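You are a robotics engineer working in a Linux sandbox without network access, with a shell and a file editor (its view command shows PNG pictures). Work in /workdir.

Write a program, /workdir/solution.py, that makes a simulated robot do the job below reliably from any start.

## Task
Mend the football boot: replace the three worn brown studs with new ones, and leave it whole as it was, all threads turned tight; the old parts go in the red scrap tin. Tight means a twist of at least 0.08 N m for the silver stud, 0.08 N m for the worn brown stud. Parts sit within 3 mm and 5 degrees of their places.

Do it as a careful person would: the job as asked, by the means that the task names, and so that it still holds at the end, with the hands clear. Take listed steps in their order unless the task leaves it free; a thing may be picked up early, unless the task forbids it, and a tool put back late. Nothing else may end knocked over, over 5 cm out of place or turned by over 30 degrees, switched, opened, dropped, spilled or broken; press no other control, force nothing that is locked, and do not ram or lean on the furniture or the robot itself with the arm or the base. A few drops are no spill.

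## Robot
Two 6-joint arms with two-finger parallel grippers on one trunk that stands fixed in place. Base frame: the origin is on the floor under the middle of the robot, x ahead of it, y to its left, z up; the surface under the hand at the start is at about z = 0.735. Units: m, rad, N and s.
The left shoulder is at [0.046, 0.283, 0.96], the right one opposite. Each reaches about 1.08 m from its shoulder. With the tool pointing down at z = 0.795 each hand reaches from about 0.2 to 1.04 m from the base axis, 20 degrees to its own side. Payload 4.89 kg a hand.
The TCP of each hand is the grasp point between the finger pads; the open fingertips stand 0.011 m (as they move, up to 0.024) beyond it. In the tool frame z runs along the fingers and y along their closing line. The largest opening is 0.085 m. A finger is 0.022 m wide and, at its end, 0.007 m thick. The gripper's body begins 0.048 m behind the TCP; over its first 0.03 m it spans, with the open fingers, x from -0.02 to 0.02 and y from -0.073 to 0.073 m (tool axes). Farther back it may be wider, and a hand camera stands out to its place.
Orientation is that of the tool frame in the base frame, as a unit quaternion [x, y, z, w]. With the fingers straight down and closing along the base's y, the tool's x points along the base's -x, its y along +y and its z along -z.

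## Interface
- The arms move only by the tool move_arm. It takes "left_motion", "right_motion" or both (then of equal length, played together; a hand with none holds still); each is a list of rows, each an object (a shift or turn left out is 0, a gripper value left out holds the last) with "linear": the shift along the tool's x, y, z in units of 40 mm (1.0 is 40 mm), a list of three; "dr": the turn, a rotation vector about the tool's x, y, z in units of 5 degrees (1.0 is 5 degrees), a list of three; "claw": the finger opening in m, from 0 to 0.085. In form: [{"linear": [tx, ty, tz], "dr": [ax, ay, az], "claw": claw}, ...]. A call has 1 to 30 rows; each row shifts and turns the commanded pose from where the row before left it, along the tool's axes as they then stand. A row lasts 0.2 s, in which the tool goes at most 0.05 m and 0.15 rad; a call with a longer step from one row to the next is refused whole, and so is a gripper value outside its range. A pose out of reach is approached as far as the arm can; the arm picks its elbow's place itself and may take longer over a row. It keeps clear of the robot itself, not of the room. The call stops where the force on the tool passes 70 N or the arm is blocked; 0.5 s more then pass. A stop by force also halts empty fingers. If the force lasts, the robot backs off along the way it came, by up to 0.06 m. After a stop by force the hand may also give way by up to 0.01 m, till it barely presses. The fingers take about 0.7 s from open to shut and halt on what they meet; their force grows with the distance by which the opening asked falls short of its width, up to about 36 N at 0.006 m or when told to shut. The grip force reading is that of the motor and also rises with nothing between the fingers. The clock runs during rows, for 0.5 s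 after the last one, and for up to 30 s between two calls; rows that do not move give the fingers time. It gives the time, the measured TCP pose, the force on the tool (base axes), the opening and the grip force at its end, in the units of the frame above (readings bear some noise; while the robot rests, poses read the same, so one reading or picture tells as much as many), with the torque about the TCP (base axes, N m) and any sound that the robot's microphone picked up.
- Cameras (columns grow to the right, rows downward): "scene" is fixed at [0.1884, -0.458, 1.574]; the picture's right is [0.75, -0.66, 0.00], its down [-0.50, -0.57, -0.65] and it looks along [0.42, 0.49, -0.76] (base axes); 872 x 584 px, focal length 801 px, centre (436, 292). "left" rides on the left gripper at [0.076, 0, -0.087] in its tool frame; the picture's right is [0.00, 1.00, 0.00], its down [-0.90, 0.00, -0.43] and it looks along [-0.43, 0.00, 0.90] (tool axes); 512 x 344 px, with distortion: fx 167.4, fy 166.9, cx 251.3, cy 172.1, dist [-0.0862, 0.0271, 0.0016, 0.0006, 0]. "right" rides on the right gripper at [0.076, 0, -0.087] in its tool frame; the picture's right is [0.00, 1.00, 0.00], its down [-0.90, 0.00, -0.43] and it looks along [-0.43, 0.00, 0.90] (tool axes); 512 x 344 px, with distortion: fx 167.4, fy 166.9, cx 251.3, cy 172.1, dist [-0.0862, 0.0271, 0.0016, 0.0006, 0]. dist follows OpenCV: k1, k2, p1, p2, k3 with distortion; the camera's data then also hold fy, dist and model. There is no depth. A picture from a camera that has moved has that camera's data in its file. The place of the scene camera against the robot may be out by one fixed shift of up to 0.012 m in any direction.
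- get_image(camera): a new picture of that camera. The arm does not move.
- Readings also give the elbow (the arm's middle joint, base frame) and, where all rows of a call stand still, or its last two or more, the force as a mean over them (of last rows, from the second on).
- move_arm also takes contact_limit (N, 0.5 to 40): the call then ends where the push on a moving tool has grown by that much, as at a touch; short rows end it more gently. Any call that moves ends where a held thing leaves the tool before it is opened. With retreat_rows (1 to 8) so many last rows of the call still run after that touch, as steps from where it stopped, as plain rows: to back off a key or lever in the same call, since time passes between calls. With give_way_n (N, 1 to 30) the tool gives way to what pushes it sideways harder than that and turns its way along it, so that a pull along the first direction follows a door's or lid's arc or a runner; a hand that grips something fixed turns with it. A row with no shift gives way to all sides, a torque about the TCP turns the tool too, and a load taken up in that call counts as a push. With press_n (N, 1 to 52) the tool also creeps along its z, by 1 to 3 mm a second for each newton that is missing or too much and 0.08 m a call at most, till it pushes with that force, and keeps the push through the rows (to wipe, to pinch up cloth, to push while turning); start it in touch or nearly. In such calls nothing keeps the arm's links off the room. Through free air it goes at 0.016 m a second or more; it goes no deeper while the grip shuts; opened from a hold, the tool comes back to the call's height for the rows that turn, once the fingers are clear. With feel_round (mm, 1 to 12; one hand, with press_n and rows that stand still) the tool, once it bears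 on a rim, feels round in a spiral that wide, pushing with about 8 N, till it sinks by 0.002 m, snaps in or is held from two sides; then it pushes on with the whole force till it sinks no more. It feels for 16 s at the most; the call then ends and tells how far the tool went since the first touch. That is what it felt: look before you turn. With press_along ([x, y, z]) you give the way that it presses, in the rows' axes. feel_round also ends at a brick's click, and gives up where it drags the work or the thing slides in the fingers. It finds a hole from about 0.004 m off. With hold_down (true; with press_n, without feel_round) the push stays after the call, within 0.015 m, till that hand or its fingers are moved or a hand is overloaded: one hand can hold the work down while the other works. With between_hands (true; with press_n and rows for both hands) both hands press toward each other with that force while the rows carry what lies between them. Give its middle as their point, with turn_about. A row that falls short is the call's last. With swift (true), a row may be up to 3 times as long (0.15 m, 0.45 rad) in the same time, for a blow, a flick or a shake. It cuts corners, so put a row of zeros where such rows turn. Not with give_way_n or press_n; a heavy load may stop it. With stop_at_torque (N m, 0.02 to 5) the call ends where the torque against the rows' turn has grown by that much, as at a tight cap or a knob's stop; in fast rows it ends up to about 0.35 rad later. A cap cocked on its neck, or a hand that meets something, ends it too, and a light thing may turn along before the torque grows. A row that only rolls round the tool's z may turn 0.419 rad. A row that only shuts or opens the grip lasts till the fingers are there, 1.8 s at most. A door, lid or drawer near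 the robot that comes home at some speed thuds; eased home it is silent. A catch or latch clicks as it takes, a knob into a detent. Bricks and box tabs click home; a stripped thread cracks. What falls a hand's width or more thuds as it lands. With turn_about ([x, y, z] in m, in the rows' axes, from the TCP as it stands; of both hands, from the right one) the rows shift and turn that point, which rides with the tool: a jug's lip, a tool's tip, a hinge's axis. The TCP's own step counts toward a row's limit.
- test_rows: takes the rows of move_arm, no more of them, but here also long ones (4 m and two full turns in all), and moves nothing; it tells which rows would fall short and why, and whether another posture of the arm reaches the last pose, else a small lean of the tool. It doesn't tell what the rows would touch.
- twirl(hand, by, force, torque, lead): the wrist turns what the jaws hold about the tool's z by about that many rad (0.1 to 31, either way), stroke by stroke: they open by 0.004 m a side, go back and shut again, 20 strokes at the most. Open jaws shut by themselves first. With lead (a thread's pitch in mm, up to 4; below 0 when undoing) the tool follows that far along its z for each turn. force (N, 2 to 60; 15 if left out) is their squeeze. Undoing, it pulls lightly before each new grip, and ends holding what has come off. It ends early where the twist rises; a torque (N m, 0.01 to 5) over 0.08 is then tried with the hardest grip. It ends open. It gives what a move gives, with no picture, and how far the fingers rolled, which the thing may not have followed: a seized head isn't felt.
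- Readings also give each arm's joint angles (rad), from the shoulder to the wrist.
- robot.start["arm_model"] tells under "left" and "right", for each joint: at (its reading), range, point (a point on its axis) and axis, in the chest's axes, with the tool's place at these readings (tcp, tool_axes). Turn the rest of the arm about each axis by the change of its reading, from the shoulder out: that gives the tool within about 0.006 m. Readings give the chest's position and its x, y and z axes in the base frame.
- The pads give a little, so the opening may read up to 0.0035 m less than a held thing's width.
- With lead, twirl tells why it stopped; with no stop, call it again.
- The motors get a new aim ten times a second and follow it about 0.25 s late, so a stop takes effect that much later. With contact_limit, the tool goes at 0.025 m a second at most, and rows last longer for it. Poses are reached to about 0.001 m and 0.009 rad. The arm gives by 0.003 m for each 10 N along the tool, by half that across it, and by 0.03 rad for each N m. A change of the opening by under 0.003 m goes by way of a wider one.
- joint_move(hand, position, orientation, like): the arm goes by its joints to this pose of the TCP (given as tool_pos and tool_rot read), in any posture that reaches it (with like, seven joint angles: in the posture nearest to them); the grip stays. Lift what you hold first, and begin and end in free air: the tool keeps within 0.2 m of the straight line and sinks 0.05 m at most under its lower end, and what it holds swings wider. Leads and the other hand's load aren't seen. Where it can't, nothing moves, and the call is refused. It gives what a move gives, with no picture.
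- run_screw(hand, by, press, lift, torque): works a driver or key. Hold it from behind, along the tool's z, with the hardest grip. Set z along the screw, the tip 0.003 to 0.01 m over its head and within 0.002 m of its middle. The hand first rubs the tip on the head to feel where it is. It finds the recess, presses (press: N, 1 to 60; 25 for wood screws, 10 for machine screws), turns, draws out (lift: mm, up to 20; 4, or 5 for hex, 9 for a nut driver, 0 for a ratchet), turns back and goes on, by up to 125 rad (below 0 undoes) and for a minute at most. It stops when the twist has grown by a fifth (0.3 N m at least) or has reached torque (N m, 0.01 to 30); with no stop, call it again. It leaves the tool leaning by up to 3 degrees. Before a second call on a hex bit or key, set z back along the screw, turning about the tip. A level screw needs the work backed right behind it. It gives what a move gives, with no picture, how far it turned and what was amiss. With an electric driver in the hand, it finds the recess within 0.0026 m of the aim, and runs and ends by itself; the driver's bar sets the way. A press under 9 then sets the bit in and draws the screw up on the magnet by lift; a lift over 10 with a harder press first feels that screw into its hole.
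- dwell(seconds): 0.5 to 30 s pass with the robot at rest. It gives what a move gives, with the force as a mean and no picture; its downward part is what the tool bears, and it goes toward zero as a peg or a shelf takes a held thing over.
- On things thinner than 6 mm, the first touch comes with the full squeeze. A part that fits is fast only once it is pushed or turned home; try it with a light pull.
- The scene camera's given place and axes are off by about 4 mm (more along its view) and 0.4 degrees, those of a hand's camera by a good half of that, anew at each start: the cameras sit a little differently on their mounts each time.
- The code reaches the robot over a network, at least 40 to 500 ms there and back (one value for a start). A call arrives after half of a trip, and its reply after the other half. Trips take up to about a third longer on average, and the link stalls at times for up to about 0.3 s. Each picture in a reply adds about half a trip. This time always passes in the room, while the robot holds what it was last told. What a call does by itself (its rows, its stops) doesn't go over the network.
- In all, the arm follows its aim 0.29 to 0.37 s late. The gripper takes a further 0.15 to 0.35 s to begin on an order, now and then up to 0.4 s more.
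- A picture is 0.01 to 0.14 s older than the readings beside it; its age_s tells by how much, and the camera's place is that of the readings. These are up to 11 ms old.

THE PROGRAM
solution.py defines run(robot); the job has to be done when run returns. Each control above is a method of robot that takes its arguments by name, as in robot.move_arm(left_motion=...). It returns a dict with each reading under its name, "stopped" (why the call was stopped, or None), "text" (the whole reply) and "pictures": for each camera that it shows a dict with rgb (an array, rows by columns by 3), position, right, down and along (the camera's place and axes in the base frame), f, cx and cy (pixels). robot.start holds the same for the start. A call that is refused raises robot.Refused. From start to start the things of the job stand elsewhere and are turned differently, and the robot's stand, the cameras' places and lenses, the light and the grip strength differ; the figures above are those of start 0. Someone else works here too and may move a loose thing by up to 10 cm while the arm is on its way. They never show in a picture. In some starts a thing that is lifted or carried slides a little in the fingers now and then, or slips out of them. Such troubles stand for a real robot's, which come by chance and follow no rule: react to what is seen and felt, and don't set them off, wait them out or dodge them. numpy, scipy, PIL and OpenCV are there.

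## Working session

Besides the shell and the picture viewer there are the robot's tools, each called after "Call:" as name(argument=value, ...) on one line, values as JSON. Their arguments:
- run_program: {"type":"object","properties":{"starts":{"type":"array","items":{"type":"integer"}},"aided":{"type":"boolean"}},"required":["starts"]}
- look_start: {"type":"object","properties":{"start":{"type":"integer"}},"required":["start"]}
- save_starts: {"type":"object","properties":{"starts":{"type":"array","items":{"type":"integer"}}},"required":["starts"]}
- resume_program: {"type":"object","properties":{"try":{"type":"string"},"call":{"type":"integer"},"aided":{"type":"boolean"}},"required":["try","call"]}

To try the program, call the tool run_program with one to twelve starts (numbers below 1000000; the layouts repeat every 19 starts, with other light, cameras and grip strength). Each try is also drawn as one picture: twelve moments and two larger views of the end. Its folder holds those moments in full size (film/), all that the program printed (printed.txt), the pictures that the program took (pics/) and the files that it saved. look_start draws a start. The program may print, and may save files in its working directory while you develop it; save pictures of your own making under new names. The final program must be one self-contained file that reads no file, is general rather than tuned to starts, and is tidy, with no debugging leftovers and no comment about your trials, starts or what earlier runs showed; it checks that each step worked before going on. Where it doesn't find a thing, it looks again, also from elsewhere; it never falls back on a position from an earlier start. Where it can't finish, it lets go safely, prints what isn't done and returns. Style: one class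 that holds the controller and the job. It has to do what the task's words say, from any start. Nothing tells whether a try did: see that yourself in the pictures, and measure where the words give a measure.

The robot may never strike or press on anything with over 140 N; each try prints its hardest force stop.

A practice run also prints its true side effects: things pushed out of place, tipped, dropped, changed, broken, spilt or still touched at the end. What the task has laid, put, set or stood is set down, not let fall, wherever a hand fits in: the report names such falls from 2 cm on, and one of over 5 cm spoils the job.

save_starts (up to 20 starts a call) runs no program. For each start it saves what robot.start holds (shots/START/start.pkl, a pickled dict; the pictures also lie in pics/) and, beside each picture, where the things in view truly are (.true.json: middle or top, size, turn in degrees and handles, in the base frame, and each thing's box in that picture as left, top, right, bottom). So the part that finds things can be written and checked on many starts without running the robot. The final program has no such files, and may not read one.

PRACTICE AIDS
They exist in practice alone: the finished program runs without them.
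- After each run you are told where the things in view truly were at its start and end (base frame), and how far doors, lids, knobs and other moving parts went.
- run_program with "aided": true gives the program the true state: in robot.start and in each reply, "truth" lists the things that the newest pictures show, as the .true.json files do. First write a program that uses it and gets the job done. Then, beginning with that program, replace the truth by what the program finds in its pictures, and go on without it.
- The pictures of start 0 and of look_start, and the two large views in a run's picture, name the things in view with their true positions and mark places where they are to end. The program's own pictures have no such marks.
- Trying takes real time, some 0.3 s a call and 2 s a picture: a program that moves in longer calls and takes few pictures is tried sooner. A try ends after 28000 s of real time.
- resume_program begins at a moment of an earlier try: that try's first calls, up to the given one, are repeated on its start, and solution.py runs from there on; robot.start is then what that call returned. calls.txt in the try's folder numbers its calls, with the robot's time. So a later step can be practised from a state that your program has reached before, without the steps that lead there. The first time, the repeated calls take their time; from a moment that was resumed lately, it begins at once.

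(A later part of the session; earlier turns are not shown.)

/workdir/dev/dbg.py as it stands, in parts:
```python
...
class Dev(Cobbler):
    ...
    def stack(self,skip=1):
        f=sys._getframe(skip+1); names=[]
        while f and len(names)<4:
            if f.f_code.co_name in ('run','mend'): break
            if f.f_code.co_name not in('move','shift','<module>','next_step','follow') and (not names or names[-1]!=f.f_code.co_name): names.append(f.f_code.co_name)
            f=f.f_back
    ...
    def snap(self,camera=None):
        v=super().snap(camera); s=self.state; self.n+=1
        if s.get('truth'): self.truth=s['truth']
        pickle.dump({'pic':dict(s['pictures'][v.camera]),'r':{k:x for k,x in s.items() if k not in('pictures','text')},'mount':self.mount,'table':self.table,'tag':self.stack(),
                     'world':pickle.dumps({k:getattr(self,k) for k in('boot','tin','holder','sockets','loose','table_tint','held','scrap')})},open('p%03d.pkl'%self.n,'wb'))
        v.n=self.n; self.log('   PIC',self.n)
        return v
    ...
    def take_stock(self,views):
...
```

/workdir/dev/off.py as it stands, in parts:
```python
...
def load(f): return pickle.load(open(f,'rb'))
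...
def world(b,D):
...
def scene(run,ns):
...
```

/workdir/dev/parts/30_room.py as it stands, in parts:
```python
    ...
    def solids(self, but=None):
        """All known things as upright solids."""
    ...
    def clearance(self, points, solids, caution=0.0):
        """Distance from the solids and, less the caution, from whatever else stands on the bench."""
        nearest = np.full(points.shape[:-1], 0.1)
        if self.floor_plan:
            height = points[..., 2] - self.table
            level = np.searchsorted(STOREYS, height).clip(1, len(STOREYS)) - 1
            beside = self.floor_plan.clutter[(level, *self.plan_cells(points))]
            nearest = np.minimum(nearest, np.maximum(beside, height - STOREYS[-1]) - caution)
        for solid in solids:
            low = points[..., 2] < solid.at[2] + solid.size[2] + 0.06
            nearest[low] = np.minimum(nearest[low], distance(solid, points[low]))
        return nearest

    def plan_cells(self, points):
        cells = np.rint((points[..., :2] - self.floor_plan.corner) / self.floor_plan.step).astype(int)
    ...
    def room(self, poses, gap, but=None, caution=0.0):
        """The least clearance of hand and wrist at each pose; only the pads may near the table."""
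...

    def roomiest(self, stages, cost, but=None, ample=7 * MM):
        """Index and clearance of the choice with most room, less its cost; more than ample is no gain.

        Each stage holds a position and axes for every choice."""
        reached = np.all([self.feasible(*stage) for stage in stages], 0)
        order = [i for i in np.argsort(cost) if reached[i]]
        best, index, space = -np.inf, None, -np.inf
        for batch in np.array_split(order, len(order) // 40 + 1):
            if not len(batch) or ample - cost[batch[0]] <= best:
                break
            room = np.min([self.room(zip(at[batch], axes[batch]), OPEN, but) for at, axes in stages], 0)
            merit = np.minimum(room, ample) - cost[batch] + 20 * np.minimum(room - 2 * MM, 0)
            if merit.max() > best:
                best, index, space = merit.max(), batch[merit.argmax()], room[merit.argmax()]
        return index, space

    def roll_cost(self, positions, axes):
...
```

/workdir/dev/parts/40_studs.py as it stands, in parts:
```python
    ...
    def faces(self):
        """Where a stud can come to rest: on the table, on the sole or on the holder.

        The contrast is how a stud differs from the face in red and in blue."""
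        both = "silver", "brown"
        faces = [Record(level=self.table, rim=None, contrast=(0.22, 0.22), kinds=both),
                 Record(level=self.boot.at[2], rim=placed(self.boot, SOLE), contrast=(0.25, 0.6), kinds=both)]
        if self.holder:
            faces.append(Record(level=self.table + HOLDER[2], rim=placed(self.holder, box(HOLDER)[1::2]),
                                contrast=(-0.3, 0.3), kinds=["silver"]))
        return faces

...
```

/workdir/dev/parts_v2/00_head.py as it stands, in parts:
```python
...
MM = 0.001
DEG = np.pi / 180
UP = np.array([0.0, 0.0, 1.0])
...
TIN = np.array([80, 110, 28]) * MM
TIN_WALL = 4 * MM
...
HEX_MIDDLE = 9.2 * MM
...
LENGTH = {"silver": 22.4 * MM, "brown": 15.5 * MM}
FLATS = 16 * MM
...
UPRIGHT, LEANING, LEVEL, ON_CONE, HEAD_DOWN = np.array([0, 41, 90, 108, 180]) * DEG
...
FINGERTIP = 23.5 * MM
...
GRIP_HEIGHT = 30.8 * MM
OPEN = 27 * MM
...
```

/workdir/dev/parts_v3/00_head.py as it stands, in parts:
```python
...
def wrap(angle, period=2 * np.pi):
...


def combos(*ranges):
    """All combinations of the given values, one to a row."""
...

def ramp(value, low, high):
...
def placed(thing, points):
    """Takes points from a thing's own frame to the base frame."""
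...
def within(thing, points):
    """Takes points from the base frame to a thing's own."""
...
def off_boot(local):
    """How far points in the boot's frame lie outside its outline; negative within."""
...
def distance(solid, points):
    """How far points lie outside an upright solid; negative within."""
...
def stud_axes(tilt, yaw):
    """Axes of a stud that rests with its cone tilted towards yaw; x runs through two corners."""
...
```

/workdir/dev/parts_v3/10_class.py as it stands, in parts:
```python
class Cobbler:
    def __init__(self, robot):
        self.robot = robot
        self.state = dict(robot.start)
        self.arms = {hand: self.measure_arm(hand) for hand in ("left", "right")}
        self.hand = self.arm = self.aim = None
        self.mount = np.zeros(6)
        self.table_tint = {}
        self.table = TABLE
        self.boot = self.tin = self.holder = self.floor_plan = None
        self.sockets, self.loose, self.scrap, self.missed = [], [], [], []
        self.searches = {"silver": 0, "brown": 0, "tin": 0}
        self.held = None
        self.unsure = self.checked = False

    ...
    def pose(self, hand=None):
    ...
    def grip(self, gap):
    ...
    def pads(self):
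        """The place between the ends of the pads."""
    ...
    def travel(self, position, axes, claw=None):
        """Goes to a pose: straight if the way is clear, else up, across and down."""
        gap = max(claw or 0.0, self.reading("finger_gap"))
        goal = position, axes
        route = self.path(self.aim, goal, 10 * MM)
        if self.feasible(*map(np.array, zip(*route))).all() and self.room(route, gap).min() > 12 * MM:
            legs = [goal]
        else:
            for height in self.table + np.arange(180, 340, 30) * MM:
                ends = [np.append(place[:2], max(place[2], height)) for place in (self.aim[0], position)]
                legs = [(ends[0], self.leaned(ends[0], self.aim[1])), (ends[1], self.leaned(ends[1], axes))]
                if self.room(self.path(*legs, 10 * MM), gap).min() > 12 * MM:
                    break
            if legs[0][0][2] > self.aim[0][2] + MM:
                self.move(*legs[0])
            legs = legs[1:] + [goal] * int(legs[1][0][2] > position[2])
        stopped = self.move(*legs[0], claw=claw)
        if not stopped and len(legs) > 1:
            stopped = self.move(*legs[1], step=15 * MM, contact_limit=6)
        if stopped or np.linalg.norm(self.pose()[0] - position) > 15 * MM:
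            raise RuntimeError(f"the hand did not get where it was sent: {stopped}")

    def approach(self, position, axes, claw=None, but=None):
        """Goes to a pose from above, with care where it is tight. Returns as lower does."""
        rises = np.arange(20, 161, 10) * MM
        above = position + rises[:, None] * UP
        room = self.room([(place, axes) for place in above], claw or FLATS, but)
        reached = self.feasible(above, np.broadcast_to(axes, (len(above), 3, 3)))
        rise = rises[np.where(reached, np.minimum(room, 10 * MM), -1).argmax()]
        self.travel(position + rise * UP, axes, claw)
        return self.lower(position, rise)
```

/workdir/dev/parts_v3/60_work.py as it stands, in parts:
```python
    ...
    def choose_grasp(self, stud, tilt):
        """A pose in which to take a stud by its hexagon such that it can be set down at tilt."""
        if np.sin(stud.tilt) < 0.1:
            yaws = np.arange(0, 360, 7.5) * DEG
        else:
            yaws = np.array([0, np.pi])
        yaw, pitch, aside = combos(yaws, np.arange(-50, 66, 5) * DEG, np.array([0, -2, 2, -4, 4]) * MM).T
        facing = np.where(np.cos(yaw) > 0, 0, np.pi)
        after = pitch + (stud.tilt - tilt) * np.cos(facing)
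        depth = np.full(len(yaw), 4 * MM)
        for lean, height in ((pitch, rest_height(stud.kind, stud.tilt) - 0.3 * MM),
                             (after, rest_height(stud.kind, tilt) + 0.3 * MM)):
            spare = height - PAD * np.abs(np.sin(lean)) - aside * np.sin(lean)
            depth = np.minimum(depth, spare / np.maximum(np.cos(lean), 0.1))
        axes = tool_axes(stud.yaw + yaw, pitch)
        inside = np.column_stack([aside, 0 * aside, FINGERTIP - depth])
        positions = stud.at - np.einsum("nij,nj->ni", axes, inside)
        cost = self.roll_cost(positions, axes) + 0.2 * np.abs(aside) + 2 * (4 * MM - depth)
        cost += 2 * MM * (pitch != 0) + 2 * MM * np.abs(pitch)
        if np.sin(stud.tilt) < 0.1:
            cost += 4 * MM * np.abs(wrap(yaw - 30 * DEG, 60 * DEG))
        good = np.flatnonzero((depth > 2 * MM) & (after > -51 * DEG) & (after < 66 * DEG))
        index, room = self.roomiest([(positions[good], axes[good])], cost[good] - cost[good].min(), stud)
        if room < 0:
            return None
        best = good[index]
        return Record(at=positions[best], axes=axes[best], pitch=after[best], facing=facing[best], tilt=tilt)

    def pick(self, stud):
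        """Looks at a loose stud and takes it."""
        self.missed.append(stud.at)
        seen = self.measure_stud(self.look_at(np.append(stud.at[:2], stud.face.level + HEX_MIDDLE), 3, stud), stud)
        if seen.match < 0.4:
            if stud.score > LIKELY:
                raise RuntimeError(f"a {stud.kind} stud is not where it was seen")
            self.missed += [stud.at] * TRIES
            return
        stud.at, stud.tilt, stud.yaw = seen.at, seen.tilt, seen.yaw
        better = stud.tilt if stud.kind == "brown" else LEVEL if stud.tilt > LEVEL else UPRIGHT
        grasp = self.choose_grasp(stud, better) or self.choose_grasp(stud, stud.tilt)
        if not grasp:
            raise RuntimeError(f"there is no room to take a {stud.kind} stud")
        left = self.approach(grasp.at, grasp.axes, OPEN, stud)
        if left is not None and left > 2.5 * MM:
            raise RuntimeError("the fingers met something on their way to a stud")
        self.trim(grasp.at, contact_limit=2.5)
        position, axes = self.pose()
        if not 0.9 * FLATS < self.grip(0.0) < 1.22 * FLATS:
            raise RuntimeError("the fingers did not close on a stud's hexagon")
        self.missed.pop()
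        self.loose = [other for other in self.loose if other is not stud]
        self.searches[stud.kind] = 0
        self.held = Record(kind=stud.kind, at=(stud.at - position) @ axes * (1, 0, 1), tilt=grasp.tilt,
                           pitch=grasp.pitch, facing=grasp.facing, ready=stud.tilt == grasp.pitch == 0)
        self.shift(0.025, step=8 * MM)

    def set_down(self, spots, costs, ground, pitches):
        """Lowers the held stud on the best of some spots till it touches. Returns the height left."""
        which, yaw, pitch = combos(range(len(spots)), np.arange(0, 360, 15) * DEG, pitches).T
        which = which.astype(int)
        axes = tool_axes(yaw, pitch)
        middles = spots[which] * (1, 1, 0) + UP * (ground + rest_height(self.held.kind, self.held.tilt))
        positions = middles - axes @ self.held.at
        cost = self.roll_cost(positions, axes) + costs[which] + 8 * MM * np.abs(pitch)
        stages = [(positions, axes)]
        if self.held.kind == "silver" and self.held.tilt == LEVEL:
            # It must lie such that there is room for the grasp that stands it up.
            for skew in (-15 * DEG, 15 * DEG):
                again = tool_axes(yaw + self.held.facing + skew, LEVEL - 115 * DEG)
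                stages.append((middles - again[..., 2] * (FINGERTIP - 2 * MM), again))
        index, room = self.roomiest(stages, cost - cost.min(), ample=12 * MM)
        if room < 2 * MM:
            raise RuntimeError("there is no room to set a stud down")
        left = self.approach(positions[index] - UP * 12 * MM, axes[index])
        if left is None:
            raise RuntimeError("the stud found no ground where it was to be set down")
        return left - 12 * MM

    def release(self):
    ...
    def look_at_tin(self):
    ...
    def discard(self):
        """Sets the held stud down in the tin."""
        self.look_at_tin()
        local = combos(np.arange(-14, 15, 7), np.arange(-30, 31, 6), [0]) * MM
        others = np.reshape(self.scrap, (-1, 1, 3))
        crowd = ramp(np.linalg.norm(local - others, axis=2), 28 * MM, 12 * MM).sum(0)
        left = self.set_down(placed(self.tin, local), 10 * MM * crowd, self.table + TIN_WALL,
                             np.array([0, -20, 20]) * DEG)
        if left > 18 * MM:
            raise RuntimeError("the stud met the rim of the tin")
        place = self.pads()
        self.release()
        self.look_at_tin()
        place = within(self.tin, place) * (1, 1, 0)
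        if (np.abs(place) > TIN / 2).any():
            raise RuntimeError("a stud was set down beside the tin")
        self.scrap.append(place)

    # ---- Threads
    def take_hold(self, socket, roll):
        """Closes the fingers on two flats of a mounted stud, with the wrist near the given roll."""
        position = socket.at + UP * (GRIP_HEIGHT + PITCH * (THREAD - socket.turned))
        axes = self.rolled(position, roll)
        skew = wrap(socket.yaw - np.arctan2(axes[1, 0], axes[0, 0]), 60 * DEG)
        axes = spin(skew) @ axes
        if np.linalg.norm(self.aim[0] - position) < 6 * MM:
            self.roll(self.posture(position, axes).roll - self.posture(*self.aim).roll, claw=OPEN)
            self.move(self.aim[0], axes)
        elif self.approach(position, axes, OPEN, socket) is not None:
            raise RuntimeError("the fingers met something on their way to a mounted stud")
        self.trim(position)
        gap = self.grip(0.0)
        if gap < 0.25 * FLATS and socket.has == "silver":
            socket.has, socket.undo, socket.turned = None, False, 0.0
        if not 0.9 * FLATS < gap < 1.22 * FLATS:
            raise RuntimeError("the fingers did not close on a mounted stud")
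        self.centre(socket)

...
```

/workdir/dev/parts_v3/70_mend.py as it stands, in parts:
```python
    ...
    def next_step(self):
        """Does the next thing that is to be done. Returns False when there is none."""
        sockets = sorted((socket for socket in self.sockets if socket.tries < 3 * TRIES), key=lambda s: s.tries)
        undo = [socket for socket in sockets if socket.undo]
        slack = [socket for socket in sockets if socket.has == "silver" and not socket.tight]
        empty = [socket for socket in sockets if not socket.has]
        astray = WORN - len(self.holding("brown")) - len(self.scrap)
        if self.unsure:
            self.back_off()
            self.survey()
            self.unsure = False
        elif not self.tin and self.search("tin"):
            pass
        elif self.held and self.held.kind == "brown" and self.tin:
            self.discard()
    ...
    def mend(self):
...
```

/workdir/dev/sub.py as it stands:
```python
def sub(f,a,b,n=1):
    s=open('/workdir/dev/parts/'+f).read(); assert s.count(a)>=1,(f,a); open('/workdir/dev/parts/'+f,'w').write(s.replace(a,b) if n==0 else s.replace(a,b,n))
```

View /workdir/dev/m.png

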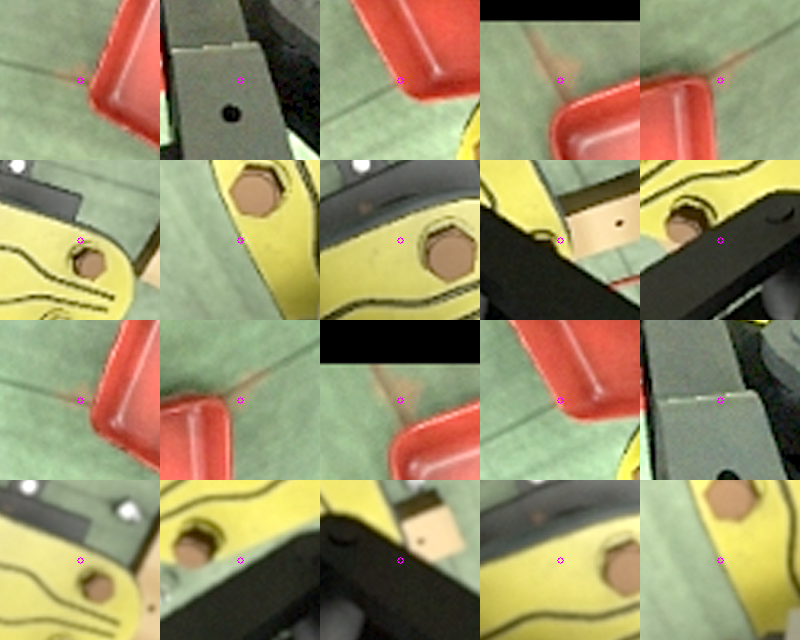

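```bash
cd /workdir/dev; python3 - <<'E'
from sub import sub
sub('40_studs.py','''                 Record(level=self.boot.at[2], rim=placed(self.boot, SOLE), contrast=(0.25, 0.6), kinds=both)]
''','''                 Record(level=self.boot.at[2], rim=placed(self.boot, SOLE * (0.98, 0.88, 1)),
                        contrast=(0.25, 0.6), kinds=both)]
''')
sub('60_work.py','''        if np.sin(stud.tilt) < 0.1:
            yaws = np.arange(0, 360, 7.5) * DEG
        else:
            yaws = np.array([0, np.pi])
        yaw, pitch, aside = combos(yaws, np.arange(-50, 66, 5) * DEG, np.array([0, -2, 2, -4, 4]) * MM).T
        facing = np.where(np.cos(yaw) > 0, 0, np.pi)
''','''        standing = np.sin(stud.tilt) < 0.1
        # A lying stud may be taken askew only if it is to stay lying.
        yaws = np.arange(0, 360, 7.5 if standing else 15 if tilt == stud.tilt else 180) * DEG
        yaw, pitch, aside = combos(yaws, np.arange(-50, 66, 5) * DEG, np.array([0, -2, 2, -4, 4]) * MM).T
        facing = np.where(np.cos(yaw) > 0, 0, np.pi) if standing else -yaw
''')
sub('60_work.py','''        inside = np.column_stack([aside, 0 * aside, FINGERTIP - depth])
''','''        across = (HEX_MIDDLE - LENGTH[stud.kind] / 2) * axes[..., 1] @ stud_axes(stud.tilt, stud.yaw)[:, 2]
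        inside = np.column_stack([aside, across, FINGERTIP - depth])
''')
sub('60_work.py','''        if np.sin(stud.tilt) < 0.1:
            cost += 4 * MM * np.abs(wrap(yaw - 30 * DEG, 60 * DEG))
''','''        cost += 4 * MM * np.abs(wrap(yaw - 30 * DEG, 60 * DEG)) if standing else 12 * MM * np.abs(np.sin(yaw))
        for other in self.failed:
            apart = np.linalg.norm(positions - other.at, axis=1) / MM
            cost += 20 * MM * ramp(apart + 20 * np.linalg.norm(axes - other.axes, axis=(1, 2)), 20, 5)
''')
sub('60_work.py','''        better = stud.tilt if stud.kind == "brown" else LEVEL if stud.tilt > LEVEL else UPRIGHT
        grasp = self.choose_grasp(stud, better) or self.choose_grasp(stud, stud.tilt)
        if not grasp:
            raise RuntimeError(f"there is no room to take a {stud.kind} stud")
''','''        usable = stud.kind == "silver" and stud.face.rim is None
        better = LEVEL if stud.tilt > LEVEL else UPRIGHT
        grasp = usable and self.choose_grasp(stud, better) or self.choose_grasp(stud, stud.tilt)
        if not grasp:
            raise RuntimeError(f"there is no room to take a {stud.kind} stud")
        self.failed.append(grasp)
''')
sub('60_work.py','''        if not 0.9 * FLATS < self.grip(0.0) < 1.22 * FLATS:
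            raise RuntimeError("the fingers did not close on a stud's hexagon")
        self.missed.pop()
''','''        gap = self.grip(0.0)
        if not 0.8 * FLATS < gap < LENGTH["silver"] + MM:
            raise RuntimeError("the fingers did not close on a stud")
        self.missed.pop()
        self.failed.pop()
''')
sub('60_work.py','''                           pitch=grasp.pitch, facing=grasp.facing, ready=stud.tilt == grasp.pitch == 0)
''','''                           pitch=grasp.pitch, facing=grasp.facing,
                           ready=usable and stud.tilt == grasp.pitch == 0 and 0.9 < gap / FLATS < 1.22)
''')
sub('60_work.py','''        local = combos(np.arange(-14, 15, 7), np.arange(-30, 31, 6), [0]) * MM
        others = np.reshape(self.scrap, (-1, 1, 3))
        crowd = ramp(np.linalg.norm(local - others, axis=2), 28 * MM, 12 * MM).sum(0)
        left = self.set_down(placed(self.tin, local), 10 * MM * crowd, self.table + TIN_WALL,
                             np.array([0, -20, 20]) * DEG)
        if left > 18 * MM:
            raise RuntimeError("the stud met the rim of the tin")
        place = self.pads()
        self.release()
        self.look_at_tin()
        place = within(self.tin, place) * (1, 1, 0)
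        if (np.abs(place) > TIN / 2).any():
            raise RuntimeError("a stud was set down beside the tin")
        self.scrap.append(place)
''','''        local = combos(np.arange(-21, 22, 7), np.arange(-36, 37, 6), [0]) * MM
        apart = np.linalg.norm(local - np.reshape(self.filled, (-1, 1, 3)), axis=2)
        left = self.set_down(placed(self.tin, local), 30 * MM * ramp(apart, 26 * MM, 14 * MM).sum(0),
                             self.table + TIN_WALL, np.array([0, -20, 20]) * DEG)
        place = self.pads()
        self.filled.append(within(self.tin, place) * (1, 1, 0))
        if left > 16 * MM:
            raise RuntimeError("the stud met something above the floor of the tin")
        self.release()
        self.look_at_tin()
        if (np.abs(within(self.tin, place)) > TIN / 2)[:2].any():
            raise RuntimeError("a stud was set down beside the tin")
        self.scrapped += 1
''')
sub('10_class.py','''        self.sockets, self.loose, self.scrap, self.missed = [], [], [], []
''','''        self.sockets, self.loose = [], []
        self.missed, self.failed, self.filled = [], [], []
        self.scrapped = 0
''')
sub('10_class.py','''        rise = rises[np.where(reached, np.minimum(room, 10 * MM), -1).argmax()]
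''','''        rise = rises[np.where(reached, np.minimum(room, 10 * MM) - np.abs(rises - 32 * MM) / 1000, -1).argmax()]
''')
sub('70_mend.py','len(self.scrap)','self.scrapped',0)
E
sed -i "s/'held','scrap')/'held','filled')/" dbg.py
cat > t24.py <<'E'
from off import *
import json
def layouts():
    got={}
    for d in sorted(glob.glob('/workdir/runs/0[12]?_start*'),reverse=True):
        n=int(d.split('start')[1])%19
        if n in got or int(d.split('/')[-1][:3])<14 or not glob.glob(d+'/p006.pkl'): continue
        got[n]=d.split('/')[-1]
    for n in sorted(got):
        b,V=scene(got[n],range(1,6)); world(b,load('/workdir/runs/%s/p006.pkl'%got[n])); b.take_stock(V); b.held=None; b.aim=b.pose()
        yield n,b
if __name__=='__main__':
  for n,b in layouts():
    out=[]; t=time.time()
    def approach(p,A,*a):
        p=p+UP*12*MM; b.state.update(right_tool_pos=p,right_tool_rot=Rotation.from_matrix(A).as_quat())
        out.append('%s lean %d room %.1f'%((within(b.tin,b.pads())[:2]*1000).round(),np.degrees(np.arccos(min(1,-A[2,2]))),1000*b.room([(p,A)],OPEN)[0])); return 12*MM
    b.approach=approach; b.look_at_tin=b.release=lambda:0
    for i in range(3):
        b.held=Record(kind='brown',at=UP*(GRIP_HEIGHT-HEX_MIDDLE),tilt=UPRIGHT,pitch=0.,ready=False); b.discard()
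    print(n,' | '.join(out),'%.0fs'%(time.time()-t))
E
python3 t24.py
```

```text
0 [0. 6.] lean 0 room 12.1 | [  0. -24.] lean 0 room 8.1 | [-0. 30.] lean 0 room 8.1 14s
1 [0. 6.] lean 0 room 12.5 | [ 14. -18.] lean 0 room 4.5 | [ 0. 30.] lean 0 room 7.2 20s
2 [-0. 12.] lean 0 room 8.8 | [ -0. -18.] lean 20 room 8.5 | [-0. 36.] lean 0 room 3.9 30s
3 [-0. -6.] lean 0 room 15.4 | [-0. 24.] lean 0 room 7.9 | [ -0. -30.] lean 0 room 7.9 12s
4 [  7. -12.] lean 0 room 10.8 | [14. 12.] lean 0 room 9.0 | [-14.  -0.] lean 20 room 2.3 21s
5 [-0.  6.] lean 0 room 14.1 | [ -0. -24.] lean 20 room 8.3 | [ 0. 36.] lean 0 room 3.7 15s
6 [-7.  6.] lean 0 room 12.5 | [ 14. -12.] lean 20 room 10.1 | [-21. -18.] lean 0 room 2.6 18s
7 [7. 6.] lean 0 room 12.5 | [-14. -12.] lean 0 room 9.6 | [  0. -36.] lean 0 room 2.6 13s
8 [0. 6.] lean 0 room 12.2 | [  0. -24.] lean 0 room 8.2 | [ 0. 36.] lean 0 room 3.2 15s
9 [-0. -6.] lean 0 room 12.4 | [-0. 24.] lean 0 room 8.3 | [  0. -36.] lean 0 room 3.4 14s
10 [0. 6.] lean 0 room 12.2 | [ -0. -24.] lean 0 room 8.2 | [-0. 36.] lean 0 room 3.2 15s
12 [7. 6.] lean 0 room 10.1 | [-0. 36.] lean 0 room 2.7 | [ 21. -18.] lean 0 room 2.7 23s
13 [0. 6.] lean 0 room 12.9 | [ -0. -24.] lean 0 room 5.9 | [-0. 30.] lean 0 room 8.1 14s
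15 [ 0. 30.] lean 0 room 6.7 | [7. 0.] lean 20 room 3.1 | [ 0. 30.] lean 0 room 6.7 48s
16 [-7. -6.] lean 0 room 12.5 | [14. 12.] lean 19 room 8.8 | [-14.  18.] lean 0 room 4.4 22sTraceback (most recent call last):
  File "/workdir/dev/t24.py", line 20, in <module>
    b.held=Record(kind='brown',at=UP*(GRIP_HEIGHT-HEX_MIDDLE),tilt=UPRIGHT,pitch=0.,ready=False); b.discard()
                                                                                                  ~~~~~~~~~^^
  File "sol", line 1027, in discard
  File "sol", line 991, in set_down
RuntimeError: there is no room to set a stud down
```

```bash
cd /workdir/dev; python3 - <<'E'
from sub import sub
sub('30_room.py','''    def roomiest(self, stages, cost, but=None, ample=7 * MM):
        """Index and clearance of the choice with most room, less its cost; more than ample is no gain.

        Each stage holds a position and axes for every choice."""
''','''    def roomiest(self, stages, cost, least, ample, but=None):
        """The choice with most room, less its cost, or None; more room than ample is no gain.

        Each stage holds a position and axes for every choice."""
''')
sub('30_room.py','''        best, index, space = -np.inf, None, -np.inf
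''','''        best, index = -np.inf, None
''')
sub('30_room.py','''            if merit.max() > best:
                best, index, space = merit.max(), batch[merit.argmax()], room[merit.argmax()]
        return index, space
''','''            merit[room < least] = -np.inf
            if merit.max() > best:
                best, index = merit.max(), batch[merit.argmax()]
        return index
''')
sub('30_room.py','''        for solid in solids:
            low = points[..., 2] < solid.at[2] + solid.size[2] + 0.06
            nearest[low] = np.minimum(nearest[low], distance(solid, points[low]))
''','''        for solid in solids:
            close = points[..., 2] < solid.at[2] + solid.size[2] + 0.075
            for axis in (0, 1):
                close &= np.abs(points[..., axis] - solid.at[axis]) < np.hypot(*solid.size[:2]) / 2 + 0.075
            nearest[close] = np.minimum(nearest[close], distance(solid, points[close]))
''')
sub('60_work.py','''        index, room = self.roomiest([(positions[good], axes[good])], cost[good] - cost[good].min(), stud)
        if room < 0:
''','''        index = self.roomiest([(positions[good], axes[good])], cost[good], 0.0, 7 * MM, stud)
        if index is None:
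''')
sub('60_work.py','''        index, room = self.roomiest(stages, cost - cost.min(), ample=12 * MM)
        if room < 2 * MM:
''','''        index = self.roomiest(stages, cost, 2 * MM, 12 * MM)
        if index is None:
''')
sub('60_work.py','''        left = self.set_down(placed(self.tin, local), 30 * MM * ramp(apart, 26 * MM, 14 * MM).sum(0),
                             self.table + TIN_WALL, np.array([0, -20, 20]) * DEG)
''','''        crowd = np.interp(apart.min(0, initial=1) / MM, (8, 17, 26), (60, 8, 0)) * MM
        left = self.set_down(placed(self.tin, local), crowd, self.table + TIN_WALL, np.array([0, -20, 20]) * DEG)
''')
E
python3 t24.py
```

```text
0 [0. 6.] lean 0 room 12.1 | [  0. -24.] lean 0 room 8.1 | [-0. 30.] lean 0 room 8.1 6s
1 [0. 6.] lean 0 room 12.5 | [ 0. 30.] lean 0 room 7.2 | [ 14. -12.] lean 0 room 8.2 18s
2 [-0. 12.] lean 0 room 8.8 | [  0. -12.] lean 0 room 8.5 | [-0. 36.] lean 0 room 3.9 22s
3 [-0. -6.] lean 0 room 15.4 | [-0. 24.] lean 0 room 7.9 | [ -0. -30.] lean 0 room 7.9 5s
4 [  7. -12.] lean 0 room 10.8 | [14. 12.] lean 0 room 9.0 | [-7.  6.] lean 20 room 6.6 15s
5 [-0.  6.] lean 0 room 14.1 | [-14. -12.] lean 0 room 10.7 | [ 0. 30.] lean 0 room 8.4 9s
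6 [-7.  6.] lean 0 room 12.5 | [ 14. -12.] lean 20 room 10.1 | [-14. -18.] lean 0 room 5.0 12s
7 [7. 6.] lean 0 room 12.5 | [-14. -12.] lean 0 room 9.6 | [-14.  12.] lean 0 room 9.6 10s
8 [0. 6.] lean 0 room 12.2 | [  0. -24.] lean 0 room 8.2 | [ 0. 30.] lean 0 room 8.2 7s
9 [-0. -6.] lean 0 room 12.4 | [-0. 24.] lean 0 room 8.3 | [ -0. -30.] lean 0 room 8.3 5s
10 [0. 6.] lean 0 room 12.2 | [ -0. -24.] lean 0 room 8.2 | [ 0. 30.] lean 0 room 8.2 5s
12 [7. 6.] lean 0 room 10.1 | [ 14. -18.] lean 0 room 5.0 | [ 0. 30.] lean 0 room 4.4 15s
13 [0. 6.] lean 0 room 12.9 | [-0. 30.] lean 0 room 8.1 | [ -0. -24.] lean 0 room 5.9 11s
15 [ 0. 30.] lean 0 room 6.7 | [7. 0.] lean 20 room 3.1 | [14. 18.] lean 19 room 2.8 24s
16 [-7. -6.] lean 0 room 12.5 | [ 7. 12.] lean 0 room 9.0 | [ 14. -12.] lean 0 room 7.2 12s
17 [  0. -12.] lean 0 room 9.7 | [14. 18.] lean 0 room 4.6 | [ -0. -30.] lean 0 room 7.7 14s
```

```bash
cd /workdir/dev; python3 - <<'E'
from sub import sub
sub('60_work.py','left > 16 * MM','left > 21 * MM')
sub('60_work.py','the stud met something above the floor of the tin','the stud met the rim of the tin')
E
cat > t25.py <<'E'
from t24 import *
rng=np.random.default_rng(0); R=[]
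for n,b in layouts():
    if n==13:
        st=Record(at=np.array([0.669,0.0924,0.7431]),kind='silver',tilt=LEVEL,yaw=66*DEG,face=b.faces()[0]); b.loose=[st]
        g=b.choose_grasp(st,LEVEL); print('108:',g and (round(g.pitch/DEG),round(g.facing/DEG),b.room([(g.at,g.axes)],OPEN,st)))
    if n%3: continue
    k=0
    while k<14:
        p=placed(b.boot,(rng.uniform(-0.17,0.17),rng.uniform(-0.09,0.09),0)); p[2]=b.table+8*MM
        b.loose=[]; off=off_boot(within(b.boot,p))
        if not 0<off<0.04 or b.clearance(p[None],b.solids()[1:])[0]<9*MM: continue
        k+=1; st=Record(at=p,kind='silver',tilt=LEVEL,yaw=rng.uniform(0,6.28),face=b.faces()[0]); b.loose=[st]; t=time.time()
        g=b.choose_grasp(st,UPRIGHT); h=g or b.choose_grasp(st,LEVEL)
        R.append((off*1000,bool(g),bool(h),time.time()-t,n,(within(b.boot,p)[:2]*1000).round().tolist()))
for lo in range(0,40,8):
    S=[r for r in R if lo<=r[0]<lo+8]; print(lo,len(S),'direct',sum(r[1] for r in S),'any',sum(r[2] for r in S),'t %.1f'%max([r[3] for r in S]+[0]),[r[4:] for r in S if not r[2] and lo>=16])
E
time python3 t25.py
```

```text
108: (15, -210, array([0.01]))
0 8 direct 0 any 1 t 5.2 []
8 19 direct 0 any 14 t 5.5 []
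16 11 direct 0 any 10 t 4.8 [(15, [123.0, -41.0])]
24 23 direct 3 any 21 t 3.4 [(6, [140.0, 48.0]), (9, [-164.0, 14.0])]
32 23 direct 6 any 22 t 2.4 [(12, [-114.0, 68.0])]
real	5m12.064s
user	7m31.434s
sys	0m4.715s
```

```bash
cd /workdir/dev; cat > x4.py <<'E'
class Drop(Dev):
    drops=0; when=None; token=None; rng=None
    def follow(s,poses,claw=None,**o):
        if s.held and s.rng is None: s.rng=np.random.default_rng(int(s.boot.at[0]*1e7))
        if s.held and s.token is not s.held:
            s.token=s.held; s.when=s.state['time']+s.rng.uniform(0,22) if s.drops<2 and s.rng.random()<0.45 else None
        if s.held and s.when and claw is None and 'press_n' not in o and s.state['time']+0.25*len(poses)+0.7>s.when and 'start_thread' not in s.stack(0).split('<')[:1] and 'threaded' not in s.stack(0):
            s.when=None; s.drops+=1; k=s.rng.integers(1,len(poses)+1)
            r=super().follow(poses[:k],claw,**o)
            if r: return r
            p=s.pads(); print('DROP',s.held.kind,(within(s.boot,p)*1000).round())
            super().follow([s.aim],0.022); super().follow([s.aim],0.0)
        return super().follow(poses,claw,**o)
def run(robot):
    pickle.dump(dict(robot.start),open('start.pkl','wb'))
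    b=Drop(robot); b.mend()
E
python3 - <<'E'
from sub import sub
sub('10_class.py','''raise RuntimeError(f"the hand did not get where it was sent: {stopped}")''','''raise RuntimeError("the hand did not get where it was sent")''')
E
./mk.sh dbg.py x4.py
```

```text
(no output)
```

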